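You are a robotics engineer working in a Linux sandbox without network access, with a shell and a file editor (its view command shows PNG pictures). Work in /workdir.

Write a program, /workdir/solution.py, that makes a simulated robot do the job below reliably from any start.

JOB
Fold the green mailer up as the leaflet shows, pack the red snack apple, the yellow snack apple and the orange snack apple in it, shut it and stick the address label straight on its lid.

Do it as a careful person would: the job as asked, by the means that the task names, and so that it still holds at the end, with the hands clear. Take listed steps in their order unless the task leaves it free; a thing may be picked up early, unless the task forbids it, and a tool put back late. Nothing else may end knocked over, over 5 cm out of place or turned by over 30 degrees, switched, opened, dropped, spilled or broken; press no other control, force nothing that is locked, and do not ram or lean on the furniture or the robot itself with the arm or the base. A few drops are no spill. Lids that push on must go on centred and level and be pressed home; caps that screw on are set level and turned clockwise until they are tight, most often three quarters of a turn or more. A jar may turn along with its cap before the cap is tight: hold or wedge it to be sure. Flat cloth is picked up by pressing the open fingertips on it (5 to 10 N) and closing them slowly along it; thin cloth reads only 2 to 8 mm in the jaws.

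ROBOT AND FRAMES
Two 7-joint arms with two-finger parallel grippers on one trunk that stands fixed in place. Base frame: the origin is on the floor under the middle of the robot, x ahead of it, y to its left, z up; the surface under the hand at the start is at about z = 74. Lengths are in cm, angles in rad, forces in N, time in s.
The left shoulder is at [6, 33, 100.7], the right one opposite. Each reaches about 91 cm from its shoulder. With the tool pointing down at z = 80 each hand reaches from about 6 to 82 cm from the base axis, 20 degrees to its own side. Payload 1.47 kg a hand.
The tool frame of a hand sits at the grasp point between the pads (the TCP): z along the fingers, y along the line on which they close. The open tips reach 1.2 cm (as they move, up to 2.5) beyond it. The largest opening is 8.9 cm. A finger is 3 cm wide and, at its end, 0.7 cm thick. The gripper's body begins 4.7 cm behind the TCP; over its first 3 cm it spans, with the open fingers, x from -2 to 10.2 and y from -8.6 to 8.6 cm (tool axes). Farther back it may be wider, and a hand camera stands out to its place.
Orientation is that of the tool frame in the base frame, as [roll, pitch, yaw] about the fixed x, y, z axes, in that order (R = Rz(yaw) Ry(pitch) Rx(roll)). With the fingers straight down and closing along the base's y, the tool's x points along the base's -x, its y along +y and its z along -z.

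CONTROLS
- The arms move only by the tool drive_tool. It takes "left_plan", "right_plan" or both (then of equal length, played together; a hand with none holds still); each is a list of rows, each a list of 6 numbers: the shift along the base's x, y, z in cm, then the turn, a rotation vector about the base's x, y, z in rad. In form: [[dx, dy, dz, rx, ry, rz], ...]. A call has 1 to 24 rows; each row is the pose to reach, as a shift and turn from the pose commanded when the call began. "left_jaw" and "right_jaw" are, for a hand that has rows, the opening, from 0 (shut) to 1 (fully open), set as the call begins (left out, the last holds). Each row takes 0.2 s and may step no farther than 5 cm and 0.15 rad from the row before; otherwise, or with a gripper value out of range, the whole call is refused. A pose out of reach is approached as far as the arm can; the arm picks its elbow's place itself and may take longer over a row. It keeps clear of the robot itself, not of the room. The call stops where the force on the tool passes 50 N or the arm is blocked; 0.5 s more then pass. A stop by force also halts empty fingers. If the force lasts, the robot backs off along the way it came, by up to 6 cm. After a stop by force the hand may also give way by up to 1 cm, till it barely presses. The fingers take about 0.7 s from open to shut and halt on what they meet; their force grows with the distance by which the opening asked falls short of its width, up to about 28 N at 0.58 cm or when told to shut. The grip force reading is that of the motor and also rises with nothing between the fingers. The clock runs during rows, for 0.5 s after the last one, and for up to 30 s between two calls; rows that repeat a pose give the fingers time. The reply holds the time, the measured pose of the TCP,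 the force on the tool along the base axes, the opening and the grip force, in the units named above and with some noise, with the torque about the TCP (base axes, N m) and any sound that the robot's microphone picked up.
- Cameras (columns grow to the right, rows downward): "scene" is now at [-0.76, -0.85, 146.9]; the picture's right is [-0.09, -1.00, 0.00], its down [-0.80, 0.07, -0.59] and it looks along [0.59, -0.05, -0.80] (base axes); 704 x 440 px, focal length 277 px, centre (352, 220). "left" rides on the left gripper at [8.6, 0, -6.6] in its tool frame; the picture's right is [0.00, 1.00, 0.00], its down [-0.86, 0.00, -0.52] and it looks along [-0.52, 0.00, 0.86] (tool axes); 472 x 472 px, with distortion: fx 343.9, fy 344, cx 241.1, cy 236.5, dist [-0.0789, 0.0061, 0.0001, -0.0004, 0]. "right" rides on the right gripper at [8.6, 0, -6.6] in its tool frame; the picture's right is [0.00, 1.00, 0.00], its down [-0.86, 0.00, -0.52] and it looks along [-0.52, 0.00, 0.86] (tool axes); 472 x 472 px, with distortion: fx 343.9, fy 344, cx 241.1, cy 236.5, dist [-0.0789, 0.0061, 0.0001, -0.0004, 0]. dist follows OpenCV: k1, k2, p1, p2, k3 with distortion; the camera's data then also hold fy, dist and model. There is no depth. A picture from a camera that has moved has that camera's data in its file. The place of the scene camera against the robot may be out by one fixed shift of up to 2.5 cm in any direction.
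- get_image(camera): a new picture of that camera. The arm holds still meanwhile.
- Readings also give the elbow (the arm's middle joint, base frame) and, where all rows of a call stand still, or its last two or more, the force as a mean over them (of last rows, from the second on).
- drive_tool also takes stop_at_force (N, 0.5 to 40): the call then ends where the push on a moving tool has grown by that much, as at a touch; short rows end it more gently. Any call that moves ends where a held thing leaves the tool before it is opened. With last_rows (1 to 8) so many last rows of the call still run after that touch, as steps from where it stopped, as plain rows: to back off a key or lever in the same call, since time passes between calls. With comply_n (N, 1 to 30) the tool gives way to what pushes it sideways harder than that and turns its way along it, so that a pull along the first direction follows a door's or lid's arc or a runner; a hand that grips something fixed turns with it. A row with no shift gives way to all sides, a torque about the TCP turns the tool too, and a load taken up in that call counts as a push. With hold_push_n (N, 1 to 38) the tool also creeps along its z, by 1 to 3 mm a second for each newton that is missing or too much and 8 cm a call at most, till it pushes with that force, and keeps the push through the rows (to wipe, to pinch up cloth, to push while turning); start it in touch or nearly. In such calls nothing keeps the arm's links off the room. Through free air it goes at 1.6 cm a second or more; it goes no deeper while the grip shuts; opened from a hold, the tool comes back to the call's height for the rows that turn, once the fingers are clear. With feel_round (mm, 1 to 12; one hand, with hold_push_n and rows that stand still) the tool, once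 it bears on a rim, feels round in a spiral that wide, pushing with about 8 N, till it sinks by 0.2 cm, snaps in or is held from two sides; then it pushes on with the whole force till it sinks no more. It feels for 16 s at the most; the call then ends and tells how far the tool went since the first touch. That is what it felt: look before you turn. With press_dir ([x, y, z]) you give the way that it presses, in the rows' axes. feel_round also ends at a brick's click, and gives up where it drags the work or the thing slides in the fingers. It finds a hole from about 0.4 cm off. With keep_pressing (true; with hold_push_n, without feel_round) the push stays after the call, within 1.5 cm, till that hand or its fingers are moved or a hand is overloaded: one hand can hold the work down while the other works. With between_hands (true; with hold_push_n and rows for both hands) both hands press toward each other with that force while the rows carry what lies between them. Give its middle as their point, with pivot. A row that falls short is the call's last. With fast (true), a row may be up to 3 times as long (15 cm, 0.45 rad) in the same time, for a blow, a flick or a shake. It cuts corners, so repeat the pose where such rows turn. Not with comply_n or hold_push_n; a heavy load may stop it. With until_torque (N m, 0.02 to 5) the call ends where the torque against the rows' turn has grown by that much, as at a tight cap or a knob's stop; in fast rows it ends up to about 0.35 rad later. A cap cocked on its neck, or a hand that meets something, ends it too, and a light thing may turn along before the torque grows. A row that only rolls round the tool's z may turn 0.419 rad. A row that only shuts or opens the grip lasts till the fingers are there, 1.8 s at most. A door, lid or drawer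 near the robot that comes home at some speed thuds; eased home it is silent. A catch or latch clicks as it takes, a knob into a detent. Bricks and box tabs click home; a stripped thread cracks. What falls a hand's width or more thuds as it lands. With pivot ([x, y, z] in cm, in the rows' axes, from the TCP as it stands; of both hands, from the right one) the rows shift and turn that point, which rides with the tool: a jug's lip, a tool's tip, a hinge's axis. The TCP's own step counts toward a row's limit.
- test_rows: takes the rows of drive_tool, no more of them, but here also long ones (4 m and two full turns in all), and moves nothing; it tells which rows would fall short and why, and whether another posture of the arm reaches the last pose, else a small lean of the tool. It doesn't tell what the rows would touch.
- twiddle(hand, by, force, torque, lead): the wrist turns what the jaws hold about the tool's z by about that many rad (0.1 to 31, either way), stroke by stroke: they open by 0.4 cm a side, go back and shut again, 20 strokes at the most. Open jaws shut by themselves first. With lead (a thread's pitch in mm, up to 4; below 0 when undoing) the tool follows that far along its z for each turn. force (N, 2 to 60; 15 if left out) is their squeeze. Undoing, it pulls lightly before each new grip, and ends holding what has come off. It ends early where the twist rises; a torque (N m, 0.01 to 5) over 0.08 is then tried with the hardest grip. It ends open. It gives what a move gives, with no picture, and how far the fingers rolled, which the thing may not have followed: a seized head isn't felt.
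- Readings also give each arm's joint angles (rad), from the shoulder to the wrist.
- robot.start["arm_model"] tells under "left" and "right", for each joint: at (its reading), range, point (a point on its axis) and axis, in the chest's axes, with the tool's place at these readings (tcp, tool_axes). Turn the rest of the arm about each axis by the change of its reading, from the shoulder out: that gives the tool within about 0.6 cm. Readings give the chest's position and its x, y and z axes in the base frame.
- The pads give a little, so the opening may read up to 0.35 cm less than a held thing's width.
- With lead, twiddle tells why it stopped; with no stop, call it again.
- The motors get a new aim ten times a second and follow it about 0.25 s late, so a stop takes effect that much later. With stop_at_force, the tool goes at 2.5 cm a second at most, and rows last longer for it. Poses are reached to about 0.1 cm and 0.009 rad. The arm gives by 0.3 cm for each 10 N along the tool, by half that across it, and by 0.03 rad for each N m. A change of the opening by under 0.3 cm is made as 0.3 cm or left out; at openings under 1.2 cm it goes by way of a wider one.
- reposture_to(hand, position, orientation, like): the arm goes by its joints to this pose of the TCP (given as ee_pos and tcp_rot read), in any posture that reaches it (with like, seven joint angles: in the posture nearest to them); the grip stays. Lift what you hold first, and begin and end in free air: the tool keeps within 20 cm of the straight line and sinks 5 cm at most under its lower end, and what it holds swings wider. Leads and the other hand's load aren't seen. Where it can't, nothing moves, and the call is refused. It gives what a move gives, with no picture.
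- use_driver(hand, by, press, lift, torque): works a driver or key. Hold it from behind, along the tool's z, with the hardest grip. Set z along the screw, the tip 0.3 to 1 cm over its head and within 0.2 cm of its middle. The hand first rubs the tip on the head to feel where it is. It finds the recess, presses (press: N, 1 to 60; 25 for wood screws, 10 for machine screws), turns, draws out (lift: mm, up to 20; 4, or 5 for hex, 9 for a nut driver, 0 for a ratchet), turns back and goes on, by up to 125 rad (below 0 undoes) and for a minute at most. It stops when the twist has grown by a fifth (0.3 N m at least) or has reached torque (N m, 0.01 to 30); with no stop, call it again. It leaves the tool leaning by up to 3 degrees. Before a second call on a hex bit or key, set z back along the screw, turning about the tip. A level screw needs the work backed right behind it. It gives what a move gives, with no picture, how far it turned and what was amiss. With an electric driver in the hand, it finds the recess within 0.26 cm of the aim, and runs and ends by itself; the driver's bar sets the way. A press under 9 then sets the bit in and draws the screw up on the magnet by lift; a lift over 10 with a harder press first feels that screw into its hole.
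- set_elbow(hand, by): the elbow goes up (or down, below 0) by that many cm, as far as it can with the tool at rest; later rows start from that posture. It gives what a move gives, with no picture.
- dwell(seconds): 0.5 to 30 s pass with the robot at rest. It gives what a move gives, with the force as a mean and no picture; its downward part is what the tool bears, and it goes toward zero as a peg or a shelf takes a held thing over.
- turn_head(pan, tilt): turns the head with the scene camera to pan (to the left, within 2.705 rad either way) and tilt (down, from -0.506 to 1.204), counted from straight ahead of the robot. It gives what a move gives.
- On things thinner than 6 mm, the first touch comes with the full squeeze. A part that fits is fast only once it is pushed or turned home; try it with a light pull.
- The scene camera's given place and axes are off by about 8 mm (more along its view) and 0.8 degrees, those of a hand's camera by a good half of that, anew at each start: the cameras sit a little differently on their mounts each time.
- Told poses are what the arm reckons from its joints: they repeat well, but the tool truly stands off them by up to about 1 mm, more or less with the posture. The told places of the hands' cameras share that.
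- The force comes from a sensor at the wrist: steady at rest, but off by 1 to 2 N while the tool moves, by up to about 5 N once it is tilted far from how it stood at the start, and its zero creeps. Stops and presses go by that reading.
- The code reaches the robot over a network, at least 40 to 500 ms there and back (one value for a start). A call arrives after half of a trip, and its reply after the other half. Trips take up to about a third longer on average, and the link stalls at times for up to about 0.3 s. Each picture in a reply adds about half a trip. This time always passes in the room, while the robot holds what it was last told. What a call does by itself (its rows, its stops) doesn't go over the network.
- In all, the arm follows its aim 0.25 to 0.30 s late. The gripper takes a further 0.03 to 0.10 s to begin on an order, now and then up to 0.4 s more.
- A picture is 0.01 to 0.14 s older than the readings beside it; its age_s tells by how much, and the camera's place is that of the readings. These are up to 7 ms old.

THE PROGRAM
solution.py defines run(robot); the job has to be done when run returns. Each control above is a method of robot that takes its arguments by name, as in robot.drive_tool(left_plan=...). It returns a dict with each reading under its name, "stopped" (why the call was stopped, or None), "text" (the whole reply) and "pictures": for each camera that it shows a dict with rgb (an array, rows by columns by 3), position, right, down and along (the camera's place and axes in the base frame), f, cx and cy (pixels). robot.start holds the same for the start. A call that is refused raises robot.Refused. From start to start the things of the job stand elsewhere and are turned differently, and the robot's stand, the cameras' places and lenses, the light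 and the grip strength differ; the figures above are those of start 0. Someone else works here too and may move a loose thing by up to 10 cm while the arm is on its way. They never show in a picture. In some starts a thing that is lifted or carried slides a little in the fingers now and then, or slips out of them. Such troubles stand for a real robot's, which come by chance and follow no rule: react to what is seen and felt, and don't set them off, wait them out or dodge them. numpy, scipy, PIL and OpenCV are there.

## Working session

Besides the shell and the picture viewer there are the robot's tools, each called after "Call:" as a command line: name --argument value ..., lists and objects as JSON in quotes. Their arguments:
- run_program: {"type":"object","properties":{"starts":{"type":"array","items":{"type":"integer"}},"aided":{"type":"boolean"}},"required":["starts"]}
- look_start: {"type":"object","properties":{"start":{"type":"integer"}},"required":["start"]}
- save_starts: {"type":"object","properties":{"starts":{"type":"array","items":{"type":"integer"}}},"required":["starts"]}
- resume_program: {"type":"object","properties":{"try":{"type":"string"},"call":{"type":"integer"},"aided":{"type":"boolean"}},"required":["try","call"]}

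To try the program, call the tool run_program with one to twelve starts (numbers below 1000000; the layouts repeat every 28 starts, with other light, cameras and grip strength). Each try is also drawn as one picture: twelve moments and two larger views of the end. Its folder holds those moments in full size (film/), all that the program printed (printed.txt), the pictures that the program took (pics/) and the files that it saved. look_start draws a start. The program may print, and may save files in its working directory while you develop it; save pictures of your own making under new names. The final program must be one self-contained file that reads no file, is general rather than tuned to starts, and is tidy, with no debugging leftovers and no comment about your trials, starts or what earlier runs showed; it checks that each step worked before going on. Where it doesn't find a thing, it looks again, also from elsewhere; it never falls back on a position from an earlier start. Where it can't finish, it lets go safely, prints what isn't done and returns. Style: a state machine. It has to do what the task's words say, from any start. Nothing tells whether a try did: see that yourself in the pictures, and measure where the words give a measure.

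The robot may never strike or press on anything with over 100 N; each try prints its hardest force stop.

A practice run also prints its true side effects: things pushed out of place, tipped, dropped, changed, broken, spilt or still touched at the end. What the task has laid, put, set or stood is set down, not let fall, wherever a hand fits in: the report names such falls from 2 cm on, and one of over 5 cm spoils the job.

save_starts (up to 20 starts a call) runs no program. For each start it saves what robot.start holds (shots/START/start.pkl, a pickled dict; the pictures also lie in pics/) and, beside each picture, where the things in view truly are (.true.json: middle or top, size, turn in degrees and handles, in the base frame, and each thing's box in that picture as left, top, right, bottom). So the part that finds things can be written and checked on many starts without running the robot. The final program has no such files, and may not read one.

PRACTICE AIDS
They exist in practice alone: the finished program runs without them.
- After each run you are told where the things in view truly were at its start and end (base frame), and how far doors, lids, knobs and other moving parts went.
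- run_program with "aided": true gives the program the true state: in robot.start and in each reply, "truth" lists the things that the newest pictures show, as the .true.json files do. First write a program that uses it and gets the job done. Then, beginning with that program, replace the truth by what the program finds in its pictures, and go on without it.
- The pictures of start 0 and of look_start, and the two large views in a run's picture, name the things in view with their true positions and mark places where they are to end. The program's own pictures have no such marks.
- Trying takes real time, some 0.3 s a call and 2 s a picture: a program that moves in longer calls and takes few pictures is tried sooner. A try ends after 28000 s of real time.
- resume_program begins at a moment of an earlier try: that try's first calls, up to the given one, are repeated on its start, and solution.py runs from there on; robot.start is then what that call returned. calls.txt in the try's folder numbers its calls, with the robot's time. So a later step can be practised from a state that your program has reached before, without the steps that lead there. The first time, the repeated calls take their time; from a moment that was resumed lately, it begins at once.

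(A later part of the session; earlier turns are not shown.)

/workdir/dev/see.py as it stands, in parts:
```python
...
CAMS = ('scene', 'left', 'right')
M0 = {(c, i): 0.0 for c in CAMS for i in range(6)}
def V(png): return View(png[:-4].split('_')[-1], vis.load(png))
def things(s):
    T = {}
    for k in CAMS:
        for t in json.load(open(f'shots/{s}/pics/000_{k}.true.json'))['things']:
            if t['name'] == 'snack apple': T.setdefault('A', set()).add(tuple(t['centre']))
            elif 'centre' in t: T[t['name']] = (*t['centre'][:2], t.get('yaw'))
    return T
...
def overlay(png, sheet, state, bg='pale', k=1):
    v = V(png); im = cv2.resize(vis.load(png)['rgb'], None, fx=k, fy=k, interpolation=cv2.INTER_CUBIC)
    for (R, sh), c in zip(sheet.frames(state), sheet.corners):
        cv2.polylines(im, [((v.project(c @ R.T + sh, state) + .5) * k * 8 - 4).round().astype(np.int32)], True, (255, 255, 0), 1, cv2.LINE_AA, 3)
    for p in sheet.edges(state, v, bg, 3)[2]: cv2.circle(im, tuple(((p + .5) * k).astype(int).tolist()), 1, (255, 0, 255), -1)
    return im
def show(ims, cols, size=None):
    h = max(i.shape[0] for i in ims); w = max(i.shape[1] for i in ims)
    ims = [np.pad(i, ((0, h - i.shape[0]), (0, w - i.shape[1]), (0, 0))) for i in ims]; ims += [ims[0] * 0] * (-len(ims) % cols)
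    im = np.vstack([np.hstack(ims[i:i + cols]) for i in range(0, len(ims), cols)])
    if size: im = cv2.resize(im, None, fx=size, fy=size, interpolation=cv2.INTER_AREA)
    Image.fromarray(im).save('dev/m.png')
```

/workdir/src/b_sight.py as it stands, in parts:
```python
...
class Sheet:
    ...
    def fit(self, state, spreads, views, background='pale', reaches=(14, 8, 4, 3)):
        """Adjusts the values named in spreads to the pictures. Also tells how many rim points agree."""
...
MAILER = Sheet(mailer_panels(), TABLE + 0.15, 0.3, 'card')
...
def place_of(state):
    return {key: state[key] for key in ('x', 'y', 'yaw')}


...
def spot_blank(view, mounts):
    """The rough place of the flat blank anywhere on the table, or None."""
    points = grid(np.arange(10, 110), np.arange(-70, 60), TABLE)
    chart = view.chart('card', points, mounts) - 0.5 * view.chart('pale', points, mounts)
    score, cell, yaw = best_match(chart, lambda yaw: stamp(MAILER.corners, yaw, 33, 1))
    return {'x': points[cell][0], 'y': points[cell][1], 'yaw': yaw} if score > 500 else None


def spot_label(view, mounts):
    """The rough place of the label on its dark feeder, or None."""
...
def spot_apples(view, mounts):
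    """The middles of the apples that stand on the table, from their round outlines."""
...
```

```bash
cd /workdir && cat dev/ops.py; echo ------; cat dev/ops2.py; echo -----; sed -n '/^def run/,$p' runs/020_start7/solution.py; echo ----;  sed -n '/^def run/,$p' runs/023_start7/solution.py; echo -----; sed -n '/^def run/,$p' runs/031_start7/solution.py; grep -n -A14 '^def press\|^def corner' dev/ops3.py
```

```text
def cage(b,F,G):
    def P(F,s,x,z,y=13.3): return F.pose((s*x,y,z),-UP,s*X)
    side={'left':-1,'right':1}
    b.rows({h:b.route(h,P(F,s,15,10,14)) for h,s in side.items()},{h:0 for h in HANDS})
    b.rows({h:b.path(h,[P(F,s,15,1,14),P(F,s,15,0.1,14)]) for h,s in side.items()})
    b.rows({h:b.path(h,[P(F,s,13.3,0.0)],0.6) for h,s in side.items()}); b.say('in',F,*HANDS)
    b.rows({h:b.path(h,[P(F,s,11.3,0.0,13.1)],0.15) for h,s in side.items()},stop_at_force=4); b.say('seat',F,*HANDS); b.angles('seat',('left',))
    rel={h:(F.inv(b.cmd[h][0]),F.R.T@b.cmd[h][1]) for h in HANDS}
    n=int(max(np.linalg.norm(G.o-F.o)/1.2,abs(G.yaw-F.yaw)/3))+1
    Fs=[Frame(*(F.o+(G.o-F.o)*t)[:2],F.yaw+(G.yaw-F.yaw)*t) for t in np.arange(1,n+1)/n]
    b.rows({h:[(f.p(rel[h][0]),f.R@rel[h][1]) for f in Fs] for h in HANDS}); b.say('moved',G,*HANDS); b.angles('moved',('left','right'))
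    b.rows({h:b.path(h,[P(G,s,13.6,0.2,13.6),P(G,s,14,8,13.6)]) for h,s in side.items()})
def corner(F,point,z,x):
    R=aim(z,x); return F.pose(np.asarray(point,float)+1.3*np.sign(R[2,0])*R[:,0]*min(1,abs(R[2,0])*10),z,x)
def hold(b,h,F,point,z,x,depth=0.75):
    b.go(h,[corner(F,A(*point,1.0),z,x)])
    b.go(h,[corner(F,A(*point,0.3-depth),z,x)],step=0.4)
def back_wall(b,F,edge):
    L=lambda y,z:F.pose((-7,y,z),-UP,-Y)
    def T(th,gap,x=6.0,r=21.5):
        roll=min(th,100); tilt=np.interp(th,(6,30,80,120),(25,0,0,-30)); lean=np.interp(th,(25,85),(0,25))
        d=A(0,cos(roll),sin(roll)); n=A(0,-sin(roll),cos(roll))
        z=(-X*cos(lean)-d*sin(lean))*cos(tilt)-n*sin(tilt)
        return F.pose(A(x,5.9,0.15)+r*A(0,cos(th),sin(th))-0.15*n,z,d,gap,-n)
    b.rows({'left':b.route('left',L(-13.3,4)),'right':b.route('right',T(6,OPEN,x=13),[F.p((22,22,14))])},{'left':0,'right':OPEN})
    lever=edge+12.0
    b.go('left',[L(-13.3,0.6)]); b.go('left',[L(-13.3,0.3-lever*sin(15.5))],step=0.3)
    b.angles('seesaw',('right',))
    b.go('right',[T(6,OPEN)])
    b.go('left',[L(-13.3,1.5)],step=0.5)
    z=(0.15,0.6,-0.79)
    b.travel('left',corner(F,(-8,-3,3),z,-Y),[L(-13.3,4)[0]])
    hold(b,'left',F,(-8,-3),z,-Y,0.85); b.say('held',F,*HANDS); b.angles('held',('right',)); print(b.q('left'))
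    b.go('right',[T(t,OPEN) for t in range(10,41,5)])
    b.go('right',[T(t,5) for t in range(45,134,4)],gap=5); b.say('133',F,*HANDS); print(b.q('right'))
    b.angles('133',('right','scene'))
    b.go('right',[T(t,5) for t in range(128,62,-5)]+[T(63,5,x=12,r=27)])
def front_wall(b,F):
    g=4.5; z=A(0,sin(35),-cos(35))
    def Q(th,s=1.5):
        d=A(0,-cos(th),sin(th)); n=A(0,-sin(th),-cos(th))
        e=A(5,-5.9,0.15)+6.9*d+0.15*n
        return F.pose(e-s*(A(0,-cos(55),sin(55)) if th<55 else d),z,X,g,-Y)
    P=lambda y,zz:F.pose((5,y,zz),z,X,g,-Y)
    zl=(0,-0.2,-1)
    b.go('left',[corner(F,(-8,-3,2),(0.15,0.6,-0.79),-Y)])
    b.rows({'left':b.route('left',corner(F,(-7,1,2),zl,-Y)),'right':b.route('right',P(-15,8),[F.p((24,5,22))])},{'right':g})
    hold(b,'left',F,(-7,1),zl,-Y)
    b.go('right',[P(-15,-1.2),Q(0)],step=2); b.say('under',F,*HANDS)
    b.go('right',[Q(t) for t in range(5,126,5)]); b.say('125',F,*HANDS)
    b.angles('125',('right',))
    b.go('right',[Q(t) for t in range(115,54,-10)]+[Q(55,-6)])
def run(robot):
    b=Bot(robot)
    F=Frame(48.4,3.6,-105)
    cage(b,F,Frame(39.5,2,-90))
    F=b.frame(('left',),'caged')
    back_wall(b,F,32.5-F.o[0])
    F=b.frame(('scene',),'back')
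    front_wall(b,F)
    F=b.frame(('scene','right'),'front')
------
SIDE={'left':-1,'right':1}
OTHER={'left':'right','right':'left'}
def corner(F,point,z,x):
    R=aim(z,x); return F.pose(np.asarray(point,float)+1.45*np.sign(R[2,0])*R[:,0]*min(1,abs(R[2,0])*10),z,x)
def ramp(F,c,x=3.2,tilt=18):
    z=A(-0.25,sin(tilt),-cos(tilt)); return F.pose(A(x,*c)-1.5*aim(z,Y)[:,0],z,Y)
def arc(th,r=5.4): return -5.9-r*cos(th)-0.15*sin(th),0.15+r*sin(th)-0.15*cos(th)
def moved(F,pose,d): return pose[0]+F.d(d),pose[1]
def pinch(F,k,t=80,x=None,v=4.4):
    x=x or (5 if k>0 else 6.5)
    d=A(0,-cos(t),sin(t)); p,R=F.pose(A(k*x,-5.9,0.15)+v*d,-d,k*X); return p,R
def ear(F,k,s,t,psi,out=0.0,back=0.0):
    d=A(0,s*cos(t),sin(t)); n=A(0,-s*sin(t),cos(t)); tilt=65 if s>0 else 50
    e=k*X*cos(psi)+n*sin(psi); m=k*X*sin(psi)-n*cos(psi)
    z=A(-k*sin(tilt),0,-cos(tilt)); R=aim(z,UP+0.5*n*(s<0)); r=np.interp(psi,(0,90),(2.8,3.6))
    h=1.5*abs(R[:,0]@m)+0.7*abs(R[:,1]@m)
    return F.pose(A(k*10,s*5.9,0.15)+4.2*d+r*e+(0.15+h+out)*m-back*unit(z),z,R[:,0])
def under(F,k,x,z,y=-3.5,tilt=50): return F.pose((k*x,y,z),(-k*sin(tilt),0,-cos(tilt)),Y)
RAISE=[(23.6,1.0),(21.5,2.5),(18.5,4.5),(15,6),(12,6.3),(10.0,6.0)]
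def tipped(F,pose,deg):
    o=F.p((0,5.9,0)); R=rot(F.d(X),-deg); return o+R@(pose[0]-o),R@pose[1]
def wrap(F,k,x,z,g,phi=3,y=-1.0): return F.pose((k*x,y,z),(-k*sin(phi),0,-cos(phi)),-Y,g,-k*X)
def alpha(F,k,lift=0.0,out=0.0,lean=12):
    R=rot(X,lean)@rot(Y,-k*5)@aim(-UP,k*X); return F.pose((k*10.2,2.65-out,6.45+lift),R[:,2],R[:,0],OPEN,Y)
def shove(F,k,y,x=8.0): 
    z=A(-k*0.85,-0.25,-0.5); return F.pose(A(k*x,y,5.3)+1.5*aim(z,Y)[:,0],z,Y)
def hold(b,h,F,point,z,x,force=13):
    b.go(h,[corner(F,A(*point,0.8),z,x)])
    b.go(h,[corner(F,A(*point,0.1),z,x)],step=0.25)
    for _ in range(3):
        miss=force-b.force(h)[2]; print('   press',b.force(h))
        if abs(miss)<4: break
        b.shift(h,-UP*np.clip(miss/35,-0.3,0.3))
def push_ears(b,h,F):
    k=SIDE[h]
    for s,ts,end in ((-1,(80,80,80),125),(1,(53,70,62),105)):
        E=lambda p,*a:ear(F,k,s,np.interp(p,(0,45,100),ts),p,*a)
        b.travel(h,moved(F,E(0,0.8,4.5),(0,0,4)),gap=0)
        b.go(h,[E(0,0.8,4.5),E(0,0.8)]+[E(p) for p in np.linspace(0,end,13)]); b.say('ear',F,*HANDS); b.angles('',(h,))
        b.go(h,[E(90),E(70,0,8)])
def raise_side(b,h,F):
    k=SIDE[h]; o=OTHER[h]; P=pinch(F,-k)
    b.travel(h,under(F,k,27.5,8))
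    b.go(o,[tipped(F,P,d) for d in (6,12,17)]); b.angles('tipped',(h,))
    b.go(h,[under(F,k,27.5,1.0),under(F,k,*RAISE[0])])
    b.go(o,[tipped(F,P,d) for d in (12,6,0)]); b.angles('on',(h,))
    b.go(h,[under(F,k,*c) for c in RAISE[1:]],step=1.0); b.say('up',F,*HANDS); b.angles('up',(h,'scene'))
    b.go(h,[under(F,k,*c) for c in ((13,6),(18,5),(25,7),(27,14))])
-----
def run(robot):
    b=Bot(robot)
    F=Frame(48.4,3.6,-105)
    cage(b,F,Frame(39.5,2,-90))
    F=b.frame(('left',),'caged')
    back_wall(b,F,32.5-F.o[0])
    F=b.frame(('scene',),'back')
    front_wall(b,F)
    F=b.frame(('scene','right'),'front')
----
def run(robot):
    b=Bot(robot)
    F=Frame(39.7,2.5,-92)
    b.go('left',[corner(F,(-8,-3,2),(0.15,0.6,-0.79),-Y)])
    zl=(0.45,0.05,-1)
    b.rows({'left':b.route('left',corner(F,(1.5,3.5,3),zl,-X)),'right':b.route('right',F.pose((16,0,22),-UP,Y))},{'right':0})
    hold(b,'left',F,(1.5,3.5),zl,-X)
    b.say('held',F,'left'); F=b.frame(('right',),'held')
    b.go('right',[ramp(F,(-13.5,10)),ramp(F,(-13.5,-3)),ramp(F,(-12.55,-3))])
    b.go('right',[ramp(F,c) for c in [(-11.4,0.6),(-10,3)]+[arc(t) for t in range(55,124,6)]+[arc(123)]*3],step=0.7); b.say('123',F,*HANDS); d=b.angles('',('right',))
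    if d.get('front',0)<60: return
    b.last=robot.dwell(seconds=10); b.say('123 later',F,'right')
    for t in (110,100,90,80,70,60):
        b.go('right',[ramp(F,arc(t))]*4); b.say(str(t),F,'right')
    b.angles('rest',('right',))
    b.go('right',[moved(F,ramp(F,arc(55)),(0,0,8))])
    b.go('left',[corner(F,(-9,2,14),zl,-X)])
    F=b.frame(('scene',),'front')
    b.travel('right',moved(F,pinch(F,1),(0,-1,8)),gap=6)
    b.go('right',[pinch(F,1)]); b.jaw('right',0); b.say('pinch',F,'right')
    G=Frame(48,0,-90)
    b.go('right',[pinch(G,1)],step=1.5); b.say('moved',G,'right'); F=b.frame(('right','scene'),'moved')
    push_ears(b,'left',F)
    b.angles('',('scene',))
-----
def run(robot):
    b = Bot(Dev(robot)); L, R = b.arms
    box = Frame(48.1, -0.1, -90); F = box
    R.grip(4); R.move(R.aim + F.along(0, -1.5, 8), R.aim + F.along(3, -4, 9))
    h = corner(F, (0.5, 4.3, 0.3), (0.6, 0.0, -1), -X)
    L.travel(h + 10 * UP, gap=0); press(L, h, 16); say('held', F, L)
    def P(th, r=5.4):
        return corner(F, FRONT_HINGE + 3.2 * X + r * ray(th, -1) + 0.15 * ray(th - 90, -1) - 0.7 * Y, (-0.55, 0.02, -1), X)
    R.travel(P(55) + F.along(0, -1, 6), gap=0)
    R.move(*[P(t) for t in range(55, 141, 5)], step=1); say('140', F, L, R)
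    for t in (150, 160, 168, 174, 179):
        if R.move(P(t - 4), P(t), step=1, stop_at_force=25): print('stopped')
        say(t, F, L, R)
        if t in (160, 179): truth(b, t, ('right',))
    R.move(*[P(t) for t in range(170, 59, -8)], step=1.5); truth(b, 'rest', ('right',))
    R.move(P(55) + F.along(0, -1, 7)); L.move(h + F.along(-3, 0, 8), h + F.along(-14, 0, 14))
    box = true_frame(b, 'free', ('right', 'scene'), box)
    g = front_grip(box, 80, 7); R.travel(g + box.along(0, -1, 9), gap=6); R.move(g); R.grip(0)
    F = box.side(-1); d, n = ray(80, -1), ray(170, -1)
    def E(x, gap, v=3.0, out=0.4):
        return F.tip(FRONT_HINGE + x * X + v * d - (0.15 + out) * n, -d * cos(8) - X * sin(8), X, gap, -Y)
    L.travel(low(F, 19, -10, 12), gap=0)
    L.move(*[low(F, *p) for p in ((17, -10.2, 5), (13.6, -10, 2.6), (13.5, -7, 2.8), (13, -5.2, 3), (12, -3.6, 3.4), (10.5, -2.3, 3.8))], step=1.5)
    truth(b, 'ear a', ('left',))
    L.move(low(F, 14, -2, 5), low(F, 18, -2, 10)); truth(b, 'ear a rest', ('left',))
    L.travel(E(17, 4.0, 10), gap=4.0); L.move(E(16, 4.0)); L.move(E(5.8, 4.0), step=1); say('swept', F, L, R); truth(b, 'swept', ('left',))
    for gp in (3, 2, 1.3): L.move(E(5.8, gp), gap=gp)
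    L.move(E(5.8, 0.6, out=0), gap=0); say('flat', F, L, R); truth(b, 'flat', ('left',))
    L.move(E(5.8, 4), gap=4); L.move(E(16, 4), E(17, 4, 10)); truth(b, 'ear rest', ('left', 'scene'))
84:def corner(F, point, fingers, camera):
85-    g = F.tip(point, fingers, camera)
86-    return g + 1.45 * np.sign(g.R[2, 0]) * g.R[:, 0] * min(1, abs(g.R[2, 0]) * 10)
87:def press(arm, pose, force=13):
88-    arm.move(pose + 0.5 * UP); arm.move(pose + -0.2 * UP, step=0.25)
89-    for _ in range(3):
90-        miss = force - arm.force[2]
91-        if abs(miss) < 4: break
92-        arm.move(arm.aim + -UP * np.clip(miss / 35, -0.3, 0.3))
93-def ear_pose(F, end, wall, ear, radius=3.8, off=0.0):
94-    d, n = ray(wall, end), ray(wall + 90, end)
95-    along, outward = X * cos(ear) + n * sin(ear), X * sin(ear) - n * cos(ear)
96-    late = np.interp(ear, (40, 130), (0, 1))
97-    rise = np.interp(ear, (0, 45), (3.2, 3.8)) if end > 0 else 2.0
98-    fingers = vec(-sin(53), 0.0 if end > 0 else -0.15 * late, -cos(53))
99-    R = axes(fingers, -Y)
100-    half = 1.5 * abs(R[:, 0] @ outward) + 0.7 * abs(R[:, 1] @ outward)
101-    return F.tip(vec(10, 5.9 * end, 0.15) + rise * d + radius * along + (0.15 + half + off) * outward, fingers, -Y)
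```

```bash
cd /workdir && cat dev/mock.py; echo -----; cat dev/col.py; echo -----; cat dev/vis.py; echo ----; cat dev/lib2.py | sed -n 1,133p | grep -n -A12 'def pose\|def aim\|^def A\|class Frame' | head -60; cat dev/r.py; cat dev/t1.py; ls runs/045_start7 runs/045_start7/pics; cat dev/summ.py
```

```text
# kinematic mock: python3 dev/mock.py RUN CALL  (start state from a run's call) runs solution.py
import sys, json, re, math, numpy as np, runpy
from scipy.spatial.transform import Rotation
S = runpy.run_path('solution.py')
Kin, Pose, spin, turn_between, MODEL = S['Kinematics'], S['Pose'], S['spin'], S['turn_between'], S['MODEL']
class Mock:
    class Refused(Exception): pass
    def __init__(s, poses):
        s.K = {h: Kin(MODEL[h], np.array([0, 0, 100.7])) for h in MODEL}; s.P = dict(poses); s.t = 0; s.gap = {'left': 0, 'right': 0}
        s.q = {h: s.K[h].posture(s.P[h]) for h in MODEL}; s.start = s.rep(); s.n = 0; s.log = []
    def rep(s):
        d = {'time': round(s.t, 1), 'stopped': None, 'text': '', 'chest position': [0, 0, 100.7], 'truth': []}
        for h in s.P:
            d.update({h + '_ee_pos': s.P[h].p, h + '_tcp_rot': Rotation.from_matrix(s.P[h].R).as_euler('xyz'), h + '_wrist_force': [0, 0, 13], h + '_moment': [0, 0, 0],
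                      h + '_finger_gap': max(s.gap[h], 0.3), h + '_joint angles': s.q[h].copy()})
        return d
    def dwell(s, seconds): return s.rep()
    def get_image(s, camera): return {'text': '', 'truth': [], 'pictures': {}}
    def drive_tool(s, **kw):
        s.n += 1; out = []; P0 = dict(s.P); st = {h: [] for h in s.P}; near = 99
        n = max(len(kw.get(h + '_plan', [])) for h in s.P)
        for i in range(n):
            for h in s.P:
                if h + '_plan' not in kw: continue
                r = np.array(kw[h + '_plan'][i]); p = Pose(P0[h].p + r[:3], spin(r[3:]) @ P0[h].R)
                assert np.linalg.norm(p.p - s.P[h].p) <= 5.0001 and np.linalg.norm(turn_between(s.P[h].R, p.R)) <= .15001, ('row too long', s.n, i)
                s.P[h] = p; s.q[h], e = s.K[h].refine(p, s.q[h], 5); st[h].append(np.r_[s.q[h], e])
                if h + '_jaw' in kw: s.gap[h] = kw[h + '_jaw'] * 8.89
            pts = {}
            for h in s.P:
                c = s.K[h].chain(s.q[h])[1]; P = s.P[h]
                pts[h] = np.array([P.back(d).p for d in (8, 12, 16, 20, 25)] + [c[4], (c[4] + c[3]) / 2, P.back(8).p + 6 * P.R[:, 0]])
            near = min(near, np.linalg.norm(pts['left'][:, None] - pts['right'], axis=-1).min())
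        s.t += .2 * n + .6
        for h, a in st.items():
            if not a: continue
            a = np.array(a); warn = '!' * int(a[:, 5].min() < .2 or np.abs(a[:, 6]).max() > 2.95 or a[:, 7].max() > .02 or np.abs(a[:, 4]).max() > 2.5 or near < 14)
            if warn or VERB: out.append(f'{warn}{h[0]} J3 {np.abs(a[:,2]).max():.1f} J4 {a[:,3].max():.1f} J5[{a[:,4].min():.1f},{a[:,4].max():.1f}] J6[{a[:,5].min():.2f},{a[:,5].max():.1f}] J7[{a[:,6].min():.1f},{a[:,6].max():.1f}] e={a[:,7].max():.3f}')
        if out:
            import traceback
            where = [f'{f.name}:{f.lineno}' for f in traceback.extract_stack() if f.filename.endswith('solution.py') and f.name not in ('play', 'move', 'travel', 'call', 'grip')][-1]
            print(f'   #{s.n} {where} n={n} near={near:.0f}', *out)
        return s.rep()
VERB = '-v' in sys.argv
if __name__ == '__main__':
    ax = S['axes']
    m = Mock({'left': Pose([40, 22, 98], ax((0, 0, -1), (0, 1, 0))), 'right': Pose([41, -5, 82], ax((0, 0, -1), (0, -1, 0)))})
    S['run'](m); print('time', m.t, 'calls', m.n)
-----
exec(open('src/a_core.py').read()); exec(open('dev/model.py').read())
np.set_printoptions(precision=2, suppress=True, linewidth=170)
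A=vec
from scipy.spatial import cKDTree
K={h:Kinematics(m,A(0,0,100.7)) for h,m in MODEL.items()}
def boxpts(lo,hi,d=0.5):
    g=[np.linspace(a,b,max(2,int((b-a)/d)+2)) for a,b in zip(lo,hi)]
    P=np.stack(np.meshgrid(*g),-1).reshape(-1,3); on=((P==lo)|(P==hi)).any(1); return P[on]
def prism(poly,hx,d=0.3):
    poly=np.array(poly,float); out=[]
    for a,b in zip(poly,np.roll(poly,-1,0)):
        for t in np.linspace(0,1,int(np.linalg.norm(b-a)/d)+2):
            for x in np.linspace(-hx,hx,9): out.append((x,*(a+(b-a)*t)))
    return np.array(out)
def cyl(r,z0,z1):
    return np.array([(r*math.cos(a),r*math.sin(a),z) for a in np.linspace(0,6.28,40) for z in np.arange(z0,z1+.1,0.7)])
import functools
@functools.cache
def hand(gap):
    t=tip_reach(gap); g=gap/2; H={}
    for s,n in ((1,'+'),(-1,'-')):
        m=A(1,s,1)
        H['tip'+n]=prism([(g,t),(g+.7,t),(g+1.0,t-2.5),(g,t-2.5)],1.5)*m
        H['fin'+n]=prism([(g,t-2.6),(g+1.0,t-2.6),(g+2.2,t-4.3),(g+3.7,t-5.8),(g+3.7,t-6.9),(g+.4,t-5.2),(g,t-4)],1.6)*m
        H['knu'+n]=prism([(g+3.8,t-5.9),(max(g+4.1,5.5),-7),(max(g+2.5,5.5),-9),(4,-10.2),(1.3,-7.6),(g+.4,t-5)],1.9)*m
    H['body']=np.r_[boxpts((-2,-4.2,-10),(2,4.2,-5.2)),cyl(3.9,-15,-8.5)]
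    H['cam']=np.r_[boxpts((6.5,-2.3,-10),(10.2,2.3,-4.7)),boxpts((3,-2,-15),(8,2,-10))]
    H['wrist']=cyl(4.6,-30,-15)
    return H
def panels(a):
    g=lambda k:a.get(k,0); P={}
    def add(n,o,u,v,poly): P[n]=(o,u,v,np.array(poly,np.float32))
    R=lambda x,y0,y1:[(-x,y0),(x,y0),(x,y1),(-x,y1)]
    EAR=[(0,.2),(5.5,.4),(5.5,5),(3.1,6.4),(0,6.6)]
    add('base',A(0,0,.15),X,Y,R(10.33,-5.9,5.9))
    for n,s in (('front',-1),('back',1)):
        t=g(n); o=A(0,s*5.9,.15); d=A(0,s*cos(t),sin(t)); nn=A(0,-s*sin(t),cos(t)); add(n,o,X,d,R(10,0,6.9))
        for m,k in (('L',-1),('R',1)):
            e=g(m+n[0]); add(m+n[0]+'ear',o+k*10*X,k*X*cos(e)+nn*sin(e),d,EAR)
    o=o+6.88*d; t+=g('lid'); d=A(0,cos(t),sin(t)); nn=A(0,-sin(t),cos(t)); add('lid',o,X,d,R(9.2,0,11.49))
    for m,k in (('L',-1),('R',1)):
        e=g(m+'w'); add(m+'wing',o+k*9.2*X,k*X*cos(e)+nn*sin(e),d,[(0,.2),(2.3,.8),(4.5,2.4),(6,4.9),(6,8.7),(0,10.8)])
    o=o+11.49*d; t+=g('tuck'); add('tuck',o,X,A(0,cos(t),sin(t)),R(8.7,0,6.33))
    for m,k in (('L',-1),('R',1)):
        o=A(k*10.33,0,.15); t=0
        for n,l,w in (('1',6.9,5.95),('2',.68,5.6),('3',6.85,5.5)):
            t+=g(m+n); d=A(k*cos(t),0,sin(t)); add(m+n,o,Y,d,R(w,0,l)); o=o+l*d
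    return P
def pdist(pan,Q):
    o,u,v,poly=pan; n=np.cross(u,v); L=(Q-o)@np.column_stack([u,v,n]); p=L[:,:2]
    a=poly; b=np.roll(poly,-1,0); e=b-a; w=p[:,None]-a; t=np.clip((w*e).sum(-1)/(e*e).sum(-1),0,1)
    d=np.linalg.norm(w-t[...,None]*e,axis=-1).min(1); cr=e[:,0]*w[...,1]-e[:,1]*w[...,0]
    d[(cr>=0).all(1)|(cr<=0).all(1)]=0
    return np.hypot(d,L[:,2])-.15
F0=Frame(0,0,0,1,0); FL=Frame(0,0,0,-1,0)
def placed(pose,gap): return {k:v@pose.R.T+pose.p for k,v in hand(gap).items()}
def clear(pose,gap,ang,lim=0.8,other=None,edge=-99):
    H=placed(pose,gap); P=panels(ang); out=[]
    for n,pan in P.items():
        d,k=min((pdist(pan,Q).min(),k) for k,Q in H.items())
        if d<lim: out.append(f'{k}/{n}:{d:.1f}')
    for k,Q in H.items():
        m=Q[:,1]>edge
        if m.any() and Q[m,2].min()<lim: out.append(f'{k}/table:{Q[m,2].min():.1f}')
    if other:
        d=cKDTree(np.vstack(list(placed(*other).values()))).query(np.vstack(list(H.values())))[0].min(); out.append(f'hands:{d:.1f}')
    return ' '.join(out)
def low(poses,gap=0,z=8.5):
    Q=np.vstack([q for p in poses for q in placed(p,gap).values()]); Q=Q[Q[:,2]<z]; return Q.min(0).round(),Q.max(0).round()
def fold_by(pose,gap,ang,key,panel,lo=0,hi=140,step=1.0):
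    "the largest angle of hinge key at which the hand still touches the panel"
    Q=np.vstack([q for k,q in placed(pose,gap).items() if k[:3] in('tip','fin','knu')])
    for a in np.arange(hi,lo,-step):
        pan=panels({**ang,key:a})[panel]; d=pdist(pan,Q)
        if d.min()<0.03:
            o,u,v,_=pan; c=Q[d.argmin()]-o; return a,round(c@u,1),round(c@v,1)
    return None
def draw(hands,ang,s=9):
    ims=[]
    for U,V in ((X,UP),(Y,UP),(X,Y)):
        im=np.full((380,480,3),255,np.uint8); f=lambda Q:np.c_[240+s*Q@U,(330 if V is UP else 230)-s*Q@V].astype(np.int32)
        for (pose,gap),c in zip(hands,((200,80,0),(0,0,200))):
            for p in f(np.vstack(list(placed(pose,gap).values()))): cv2.circle(im,tuple(p),0,c)
        for o,u,v,poly in panels(ang).values(): cv2.polylines(im,[f(o+poly[:,:1]*u+poly[:,1:]*v)],True,(0,130,0),1)
        ims.append(im)
    return np.hstack(ims)
def check(fn,places=((45,0),(55,0),(55,-20),(45,-20)),hands=('left','right'),yaw=-90):
    for h in hands:
      for x,y in places:
        way=fn(Frame(x,y,yaw,1 if h=='right' else -1)); k=K[h]; q=k.posture(way[0])
        if q is None: print(h,(x,y),'no start'); continue
        qs=[]; w=0
        for a,c in zip(way,way[1:]+way[-1:]):
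            for p in a.steps_to(c,3,0.15):
                q,e=k.refine(p,q,7); qs.append(q); w=max(w,e)
        qs=np.array(qs); print(h,(x,y),f'err={w:.3f}',' '.join(f'J{i+1}[{qs[:,i].min():.1f},{qs[:,i].max():.1f}]' for i in (3,4,5,6)))
-----
import numpy as np, cv2, json, pickle
from PIL import Image
def load(png):
    d=json.load(open(png[:-4]+'.json')); d={k:(np.array(v) if isinstance(v,list) else v) for k,v in d.items()}
    d['rgb']=np.array(Image.open(png).convert('RGB')); return d
def project(c,P):
    Q=(np.asarray(P,float)-c['position'])@np.column_stack([c['right'],c['down'],c['along']])
    z=np.maximum(Q[...,2],1e-3); x=Q[...,0]/z; y=Q[...,1]/z
    if 'dist' in c:
        k1,k2,p1,p2,k3=c['dist']; r=np.minimum(x*x+y*y,2.5); g=1+r*(k1+r*(k2+r*k3))
        x,y=x*g+2*p1*x*y+p2*(r+2*x*x),y*g+p1*(r+2*y*y)+2*p2*x*y
    return np.stack([c['cx']+c['f']*x,c['cy']+c.get('fy',c['f'])*y],-1)
def rect(c,fn,us,vs):
    U,V=np.meshgrid(us,vs); uv=project(c,fn(U,V)).astype(np.float32)
    return cv2.remap(c['rgb'],uv[...,0]-0.5,uv[...,1]-0.5,cv2.INTER_LINEAR)
----
14:def aim(z, x):
15-    z=unit(z); x=np.asarray(x,float); x=unit(x-z*(x@z)); return np.column_stack([x,np.cross(z,x),z])
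16-def tip_len(gap):
17-    s=(gap/2-0.9)/5.5
18-    return 5.5*math.sqrt(1-s*s)-2.99
19-def turn_between(R0,R1): return Rot.from_matrix(R1@R0.T).as_rotvec()
20:class Frame:
21-    def __init__(s,x,y,yaw,z=74.0):
22-        s.o=A(x,y,z); s.yaw=yaw; s.R=rot(UP,yaw)
23-    def p(s,v): return s.o+s.R@np.asarray(v,float)
24-    def d(s,v): return s.R@np.asarray(v,float)
25-    def inv(s,p): return s.R.T@(p-s.o)
26:    def pose(s,point,z,x,gap=0.0,pad=None):
27-        R=aim(z,x); p=np.asarray(point,float)-R[:,2]*tip_len(gap)
28-        if pad is not None: p=p-R[:,1]*np.sign(R[:,1]@pad)*gap/2
29-        return s.p(p),s.R@R
30-class Kin:
31-    def __init__(s,model,chest):
32-        s.at=A(*model['at']); s.lim=np.array(model['range']); s.pt=np.array(model['point'])+chest
33-        s.ax=np.array([unit(a) for a in model['axis']]); s.p0=A(*model['tcp'])+chest; s.R0=np.array(model['tool_axes']).T
34-    def fk(s,q):
35-        R=np.eye(3); t=np.zeros(3); pts=[]; axs=[]
36-        Rs=Rot.from_rotvec(s.ax*(q-s.at)[:,None]).as_matrix()
37-        for i in range(7):
38-            pts.append(R@s.pt[i]+t); axs.append(R@s.ax[i])
def run(robot):
    b = Bot(Dev(robot)); L, R = b.arms
    state = {(c, i): 0.0 for c in ('scene', 'left', 'right') for i in range(6)}
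    view = lambda c: View(c, robot.get_image(camera=c)['pictures'][c])
    aside = lambda a: Pose((24, -42 * a.side, 104), axes(-UP, a.side * Y - 0.5 * X))
    b.play({a: a.route(aside(a)) for a in b.arms}, {a: 0 for a in b.arms})
    views = [view('scene')]
    state.update(spot_blank(views[0], state)); print(place_of(state), spot_label(views[0], state), spot_apples(views[0], state))
    mid = Frame(state['x'], state['y'], state['yaw']).point(0, 6, 0)
    for a in b.arms:
        for az, h in ((205, 27), (320, 20), (80, 27)):
            c = vec(cos(az), -a.side * sin(az), 0)
            a.travel(Pose(mid + h * UP + 9 * c - 4 * a.side * Y, axes(-UP, c)), gap=OPEN); views.append(view(a.name))
        a.travel(aside(a))
exec(open('dev/see.py').read())
ims=[]
for s in range(28):
    v = V(f'shots/{s}/pics/000_scene.png'); T = things(s); t=time.time()
    b = spot_blank(v, M0); l = spot_label(v, M0); a = spot_apples(v, M0)
    d = lambda b, t: None if b is None else np.array([b['x']-t[0], b['y']-t[1], (b['yaw']-t[2]+180)%360-180])
    print(s, d(b, T['green mailer']), d(l, T['address label']), len(a), [round(min(norm(p-np.array(q[:2])) for q in T['A']),1) for p in a], round(time.time()-t,2))
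    if s in (0,2,6,12,18,26): ims.append(classes(v))
show(ims, 2)
runs/045_start7:
calls.txt
film
film.png
pics
printed.txt
solution.py

runs/045_start7/pics:
000_left.json
000_left.png
000_right.json
000_right.png
000_scene.json
000_scene.png
002_scene.json
002_scene.png
004_left.json
004_left.png
007_left.json
007_left.png
009_left.json
009_left.png
013_right.json
013_right.png
016_right.json
016_right.png
018_right.json
018_right.png
import json,pickle,numpy as np
for s in range(28):
    T={}
    ap=[]
    for c in ('scene','left','right'):
        d=json.load(open(f'shots/{s}/pics/000_{c}.true.json'))
        for t in d['things']:
            if t['name']=='snack apple':
                if t['centre'] not in [a['centre'] for a in ap]: ap.append(t)
            else: T[t['name']]=t
    st=pickle.load(open(f'shots/{s}/start.pkl','rb'))
    m=T.get('green mailer'); l=T.get('address label')
    print(s,'M',m and (m['centre'],m['size'],m['yaw']),'L',l and (l['centre'],l['size'],l['yaw'],l['tilt']))
    print('    A',[(a['centre'],a['size'][:3]) for a in ap], [k for k in T if 'mailer' not in k and 'label' not in k])
    print('    hands',st['left_ee_pos'],st['right_ee_pos'],st['head pan, tilt'],st['chest position'])
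```

```bash
cd /workdir && cat > dev/t5.py <<'EOF'
exec(open('dev/see.py').read())
for s in (7,26):
    fs = sorted(f for f in glob.glob(f'runs/045_start{s}/pics/*.png') if '000_' not in f)
    views = [V(f) for f in fs]; T = things(s); print(T)
    st = {**M0, **spot_blank(views[0], M0)}; print(place_of(st))
    t=time.time()
    st, n = MAILER.fit(st, {'x':3,'y':3,'yaw':5}, views[:1]); print(place_of(st), n)
    spreads = {'x':3,'y':3,'yaw':5}
    for c in CAMS:
        k = 1.0 if c=='scene' else 0.6
        for i,sp in enumerate((.6,.6,1.0,.014,.014,.014)): spreads[c,i]=sp*k
    st, n = MAILER.fit(st, spreads, views, reaches=(30,20,14,8,4,3,3)); print(place_of(st), n, time.time()-t)
    for c in CAMS: print(c, np.array([st[c,i]*(1 if i<3 else 57.3) for i in range(6)]))
    print('label', spot_label(views[0], st))
    for v in views: print(v.camera, np.array(spot_apples(v, st)).round(2).tolist())
    if s==7: show([overlay(f, MAILER, st) for f in fs[1:]], 3)
EOF
python3 dev/t5.py
```

```text
{'green mailer': (48.4, 3.6, -105.0), 'A': {(62.7, -37.9, 76.6), (48.2, -34.5, 76.5), (61.9, -20.2, 76.6)}, 'address label': (60.8, 35.2, -94.0), 'green mailer front wall': (39.4, 6.0, None), 'green mailer left front ear': (42.8, 18.2, None), 'green mailer left outer wall': (52.0, 16.9, None), 'green mailer back wall': (57.4, 1.1, None), 'green mailer left wall top': (53.0, 20.5, None), 'green mailer left back ear': (60.6, 13.3, None), 'green mailer right inner wall': (42.8, -17.0, None), 'green mailer right front ear': (36.2, -6.2, None), 'green mailer left inner wall': (54.0, 24.1, None), 'green mailer right outer wall': (44.8, -9.7, None)}
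{'x': np.float64(49.0), 'y': np.float64(4.0), 'yaw': -104}
{'x': np.float64(49.2584914399359), 'y': np.float64(4.953929847640387), 'yaw': np.float64(-105.4165329509789)} 166
{'x': np.float64(48.32937086181855), 'y': np.float64(3.733308441172073), 'yaw': np.float64(-105.6002701942402)} 1125 0.343717098236084
scene [ 0.13  0.55 -1.98  0.05  0.53  0.18]
left [-0.36  0.23  0.25  0.   -0.22  0.24]
right [ 0.07 -0.2  -1.44  0.01 -0.26  0.42]
label {'x': np.float64(60.90811785688638), 'y': np.float64(35.202344494693705), 'yaw': np.float64(-93.83538853138764)}
scene [[48.24, -34.67], [62.71, -38.17], [61.86, -20.24]]
left []
left []
left [[62.34, -38.11], [47.87, -34.78], [61.51, -20.75]]
right [[62.48, -38.11], [61.79, -20.3]]
right [[61.41, -20.76]]
right [[61.53, -19.81]]
{'green mailer': (47.5, -12.9, -80.0), 'A': {(71.3, -25.4, 76.7), (54.1, -42.8, 76.6), (43.6, -35.5, 76.5)}, 'address label': (66.7, 29.9, -107.0), 'green mailer left inner wall': (43.7, 8.1, None), 'green mailer left wall top': (44.4, 4.4, None), 'green mailer right front ear': (40.6, -26.9, None), 'green mailer left outer wall': (45.0, 0.7, None), 'green mailer left front ear': (36.2, -2.1, None), 'green mailer right wall top': (50.6, -30.2, None), 'green mailer right outer wall': (49.9, -26.5, None), 'green mailer right inner wall': (51.2, -33.9, None), 'green mailer left back ear': (54.3, 1.2, None), 'green mailer front wall': (38.3, -14.5, None)}
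{'x': np.float64(47.0), 'y': np.float64(-10.0), 'yaw': -80}
{'x': np.float64(47.788519986138404), 'y': np.float64(-9.441505709476985), 'yaw': np.float64(-79.16808318422916)} 154
{'x': np.float64(47.44508317259812), 'y': np.float64(-12.830209566216418), 'yaw': np.float64(-79.75830126979484)} 877 0.3452622890472412
scene [ 0.81  0.18 -0.65  0.21  1.61  0.31]
left [-0.12  0.11  0.84  0.13 -0.06 -0.28]
right [-0.13  0.16  0.42  0.16  0.3  -0.27]
label {'x': np.float64(66.37209776466283), 'y': np.float64(29.772888586255302), 'yaw': np.float64(-107.42918892448125)}
scene [[43.93, -35.63], [54.47, -43.0], [71.59, -25.49]]
left [[71.43, -25.3]]
left []
left [[54.04, -43.26], [43.4, -36.06]]
right [[71.56, -25.5], [54.32, -43.02], [43.7, -35.81]]
right [[43.09, -36.1]]
right [[71.46, -25.16]]
```

View /workdir/dev/m.png

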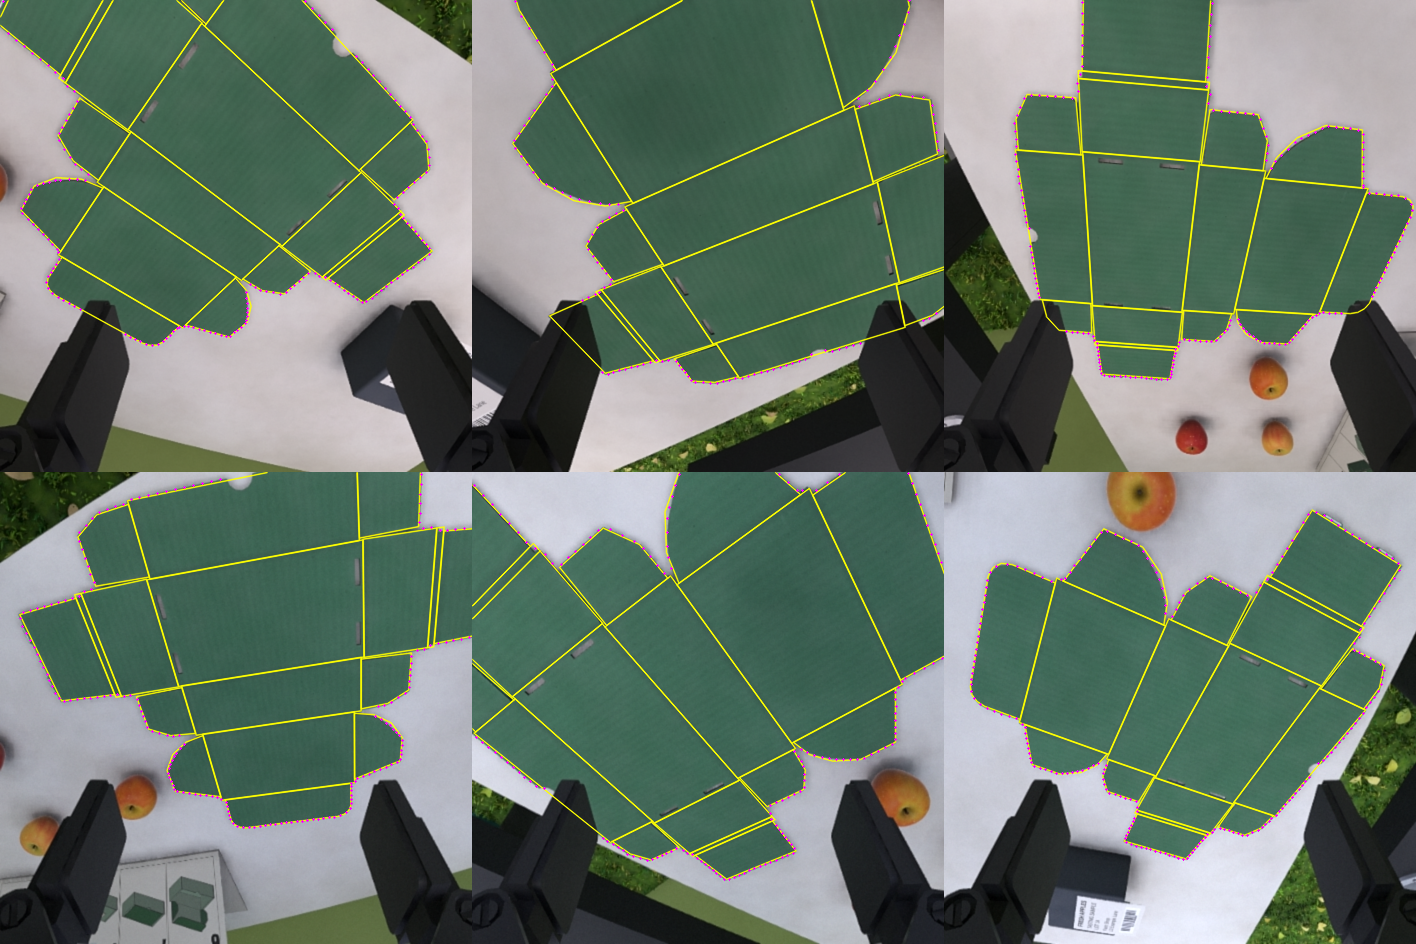

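```bash
cd /workdir && ls runs/036_start7/pics | grep png | tr '\n' ' '; echo; grep ANG runs/036_start7/printed.txt | cut -c1-220; ls runs/036_start7/pics | grep true | head -3; ls runs/043_start7/pics | grep png | tr '\n' ' '; grep ANG runs/043_start7/printed.txt | cut -c1-220
```

```text
130_scene.png 135_left.png 140_left.png 142_left.png 151_scene.png 158_right.png 162_right.png 164_right.png 168_right.png 172_right.png 181_right.png 182_scene.png 185_right.png 196_right.png 204_right.png 205_scene.png 213_scene.png 214_left.png 218_left.png 224_left.png 226_scene.png 229_left.png 240_left.png 248_left.png 249_scene.png 252_scene.png 253_left.png 254_right.png 
ANG H1 (48.1, -9.0, 74.2, -90.0, 0) back=52 tuck flap=1
ANG  (47.4, -9.3, 74.3, -89.0, 1) LfrontE=172 front=81 lid=2 tuck flap=1
ANG  (48.1, -9.1, 74.5, -91.0, 3) LbackE=172 LfrontE=93 back=52 lid=4
ANG rest (48.1, -9.0, 74.2, -90.0, 0) LbackE=95 LfrontE=93
ANG H2 (48.1, 0.0, 74.2, -90.0, 0) LbackE=95 LfrontE=93 back=52
ANG  (47.7, 0.3, 74.3, -91.0, 1) LbackE=95 RfrontE=172 front=77
ANG  (48.1, 0.1, 74.7, -89.0, 4) LbackE=95 RbackE=172 RfrontE=92 Router=1 back=52 lid=4
ANG rest (48.1, 0.1, 74.2, -90.0, 0) LbackE=95 RbackE=95 RfrontE=92
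ANG nudged (48.2, 0.0, 74.2, -90.0, 0) LbackE=95 RbackE=95 RfrontE=92 front=87
ANG lifted (48.3, 0.1, 77.9, -90.0, 1) LbackE=95 RbackE=95 RfrontE=92 back=53 lid=-2
ANG upright (48.1, 0.0, 74.2, -91.0, 0) LbackE=95 LfrontE=93 RbackE=95 RfrontE=92 Rinner=4 Router=8 Rtop=4 lid=3
ANG curl (48.0, 0.1, 74.1, -91.0, 0) RbackE=95 RfrontE=92 Rinner=20 Router=90 Rtop=99 front=87 lid=3
ANG  (48.1, 0.0, 74.1, -90.0, 0) RbackE=91 RfrontE=90 Rinner=58 Router=90 Rtop=99 back=89 front=87 lid=3
ANG left alone (48.1, -0.1, 74.2, -90.0, 0) LbackE=95 LfrontE=93 Rtop=80 back=89 lid=3
ANG H3 (48.4, -8.9, 74.3, -90.0, 1) RbackE=90 RfrontE=90 Rinner=99 Router=90 Rtop=80 back=89 front=88
ANG lifted (48.5, -8.7, 78.3, -90.0, 1) RbackE=90 Rinner=99 Router=90 Rtop=80
ANG upright (48.2, -8.9, 74.2, -90.0, 1) LfrontE=93 Linner=4 Louter=9 Ltop=4 Rinner=99 Router=90 Rtop=81
ANG curl (48.2, -8.9, 74.1, -90.0, 0) LbackE=95 LfrontE=93 Linner=15 Louter=90 Ltop=99 front=88
ANG  (48.3, -8.9, 74.1, -90.0, 0) LbackE=93 LfrontE=92 Linner=56 Louter=90 Ltop=99 back=90 front=88
ANG left alone (48.3, -9.0, 74.2, -90.0, 0) Ltop=80 RfrontE=90 Rinner=99 Router=90 Rtop=81 back=90 lid=1
ANG box (48.3, -9.0, 74.1, -90.0, 0) LfrontE=90 Linner=99 Louter=90 Ltop=80 Router=90 Rtop=81 lid=1
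266_right.png 277_right.png 288_right.png 299_right.png 301_right.png 308_right.png 317_left.png 319_left.png 324_left.png 326_left.png 328_left.png 330_right.png 331_scene.png 337_right.png 338_scene.png 343_right.png 345_right.png 347_right.png 349_right.png 351_right.png 352_scene.png 356_right.png 359_right.png 360_scene.png 361_left.png 362_scene.png 363_right.png 364_left.png 375_right.png 377_right.png 379_right.png 381_right.png 384_right.png 386_right.png 388_right.png 390_right.png 392_right.png 394_right.png ANG packed (48.5, -8.9, 74.1, -90.0, 0) LfrontE=90 Linner=99 Louter=90 Ltop=80 Rtop=81 back=90 front=89 lid=-1
ANG packed (48.5, -8.9, 74.1, -90.0, 0) Ltop=80 RfrontE=90 Rinner=99 Router=90 Rtop=81 back=90 front=89 lid=-1
ANG packed (48.5, -8.9, 74.1, -90.0, 0) LfrontE=90 Linner=99 Ltop=80 RfrontE=90 Rinner=99 Rtop=81 back=90 front=89 lid=-1
ANG  (49.0, -9.0, 74.2, -88.0, 0) LbackE=90 Ltop=80 Lwing=-1 Rinner=99 Router=90 Rtop=81 Rwing=172 back=90
ANG rest (48.4, -8.9, 74.2, -90.0, 0) LbackE=90 Linner=99 Ltop=80 Rinner=99 Router=90 Rtop=81 Rwing=95
ANG  (48.4, -8.9, 74.1, -90.0, 0) Linner=99 Ltop=80 Rinner=99 Router=90 Rtop=81 Rwing=172 back=90
ANG  (48.9, -8.5, 74.2, -94.0, 0) Linner=99 Louter=90 Ltop=80 Lwing=172 RbackE=90 Rtop=81 Rwing=172 back=90
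ANG rest (48.9, -8.5, 74.1, -94.0, 0) Louter=90 Ltop=80 Lwing=94 RbackE=90 Rinner=99 Router=90 Rtop=81 Rwing=172
ANG  (48.1, -9.0, 74.1, -89.0, 0) Ltop=80 Lwing=94 Rinner=98 Router=90 Rtop=81 Rwing=172 back=90 front=90 tuck flap=52
ANG  (48.1, -9.0, 74.1, -89.0, 0) Linner=99 Ltop=80 Lwing=94 Rinner=98 Router=90 Rtop=81 Rwing=172 back=90 tuck flap=112
ANG rest (48.3, -8.9, 74.2, -90.0, 0) Ltop=80 Lwing=94 Rinner=98 Router=90 Rtop=81 Rwing=172 back=90 front=90 tuck flap=57
ANG  (48.4, -8.8, 74.1, -90.0, 0) LbackE=90 Linner=99 Louter=90 Ltop=81 Lwing=94 Rinner=98 Router=90 Rtop=81 Rwing=172 back=91 front=90 lid=58 tuck flap=57
ANG lid rest (48.4, -8.7, 74.1, -91.0, 0) LbackE=90 Linner=99 Louter=90 Ltop=81 Lwing=94 Rinner=98 Router=90 Rtop=81 Rwing=104 back=91 front=90 lid=28 tuck flap=57
ANG  (48.3, -8.7, 74.1, -90.0, 0) LbackE=90 Linner=99 Louter=90 Ltop=81 Lwing=94 Rtop=81 Rwing=103 back=91 front=90 lid=48 tuck flap=94
ANG  (48.3, -8.7, 74.1, -90.0, 0) LbackE=90 Linner=99 Ltop=81 Lwing=94 Rinner=98 Rtop=81 Rwing=103 back=91 front=90 lid=52 tuck flap=113
ANG  (48.3, -8.7, 74.1, -90.0, 0) LbackE=90 Linner=99 Lwing=94 RfrontE=90 Rinner=98 Rtop=81 Rwing=103 back=91 front=90 lid=60 tuck flap=110
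ANG  (48.2, -8.6, 74.1, -90.0, 0) LbackE=90 Lwing=94 RfrontE=90 Rinner=98 Router=90 Rtop=81 Rwing=103 back=91 front=89 lid=57 tuck flap=92
ANG tucked (48.2, -8.6, 74.1, -90.0, 0) LbackE=90 Linner=98 Louter=90 Ltop=81 Lwing=94 Rinner=98 Rtop=81 Rwing=103 back=91 front=89 lid=33 tuck flap=63
ANG  (47.9, -8.5, 74.1, -88.0, 0) LbackE=90 Linner=98 Louter=90 Ltop=81 Lwing=94 Rinner=98 Router=90 Rtop=82 back=91 front=91 lid=87 tuck flap=47
ANG shut (47.9, -8.5, 74.1, -88.0, 0) LbackE=90 Linner=98 Louter=90 Ltop=81 Lwing=94 Rinner=98 Router=90 Rtop=82 Rwing=103 back=91 front=91 lid=50 tuck flap=50
ANG box (47.9, -8.5, 74.1, -88.0, 0) LbackE=90 Linner=98 Louter=90 Ltop=81 Lwing=94 Rinner=98 Router=90 Rtop=82 Rwing=103 back=91 front=91 lid=50 tuck flap=50
```

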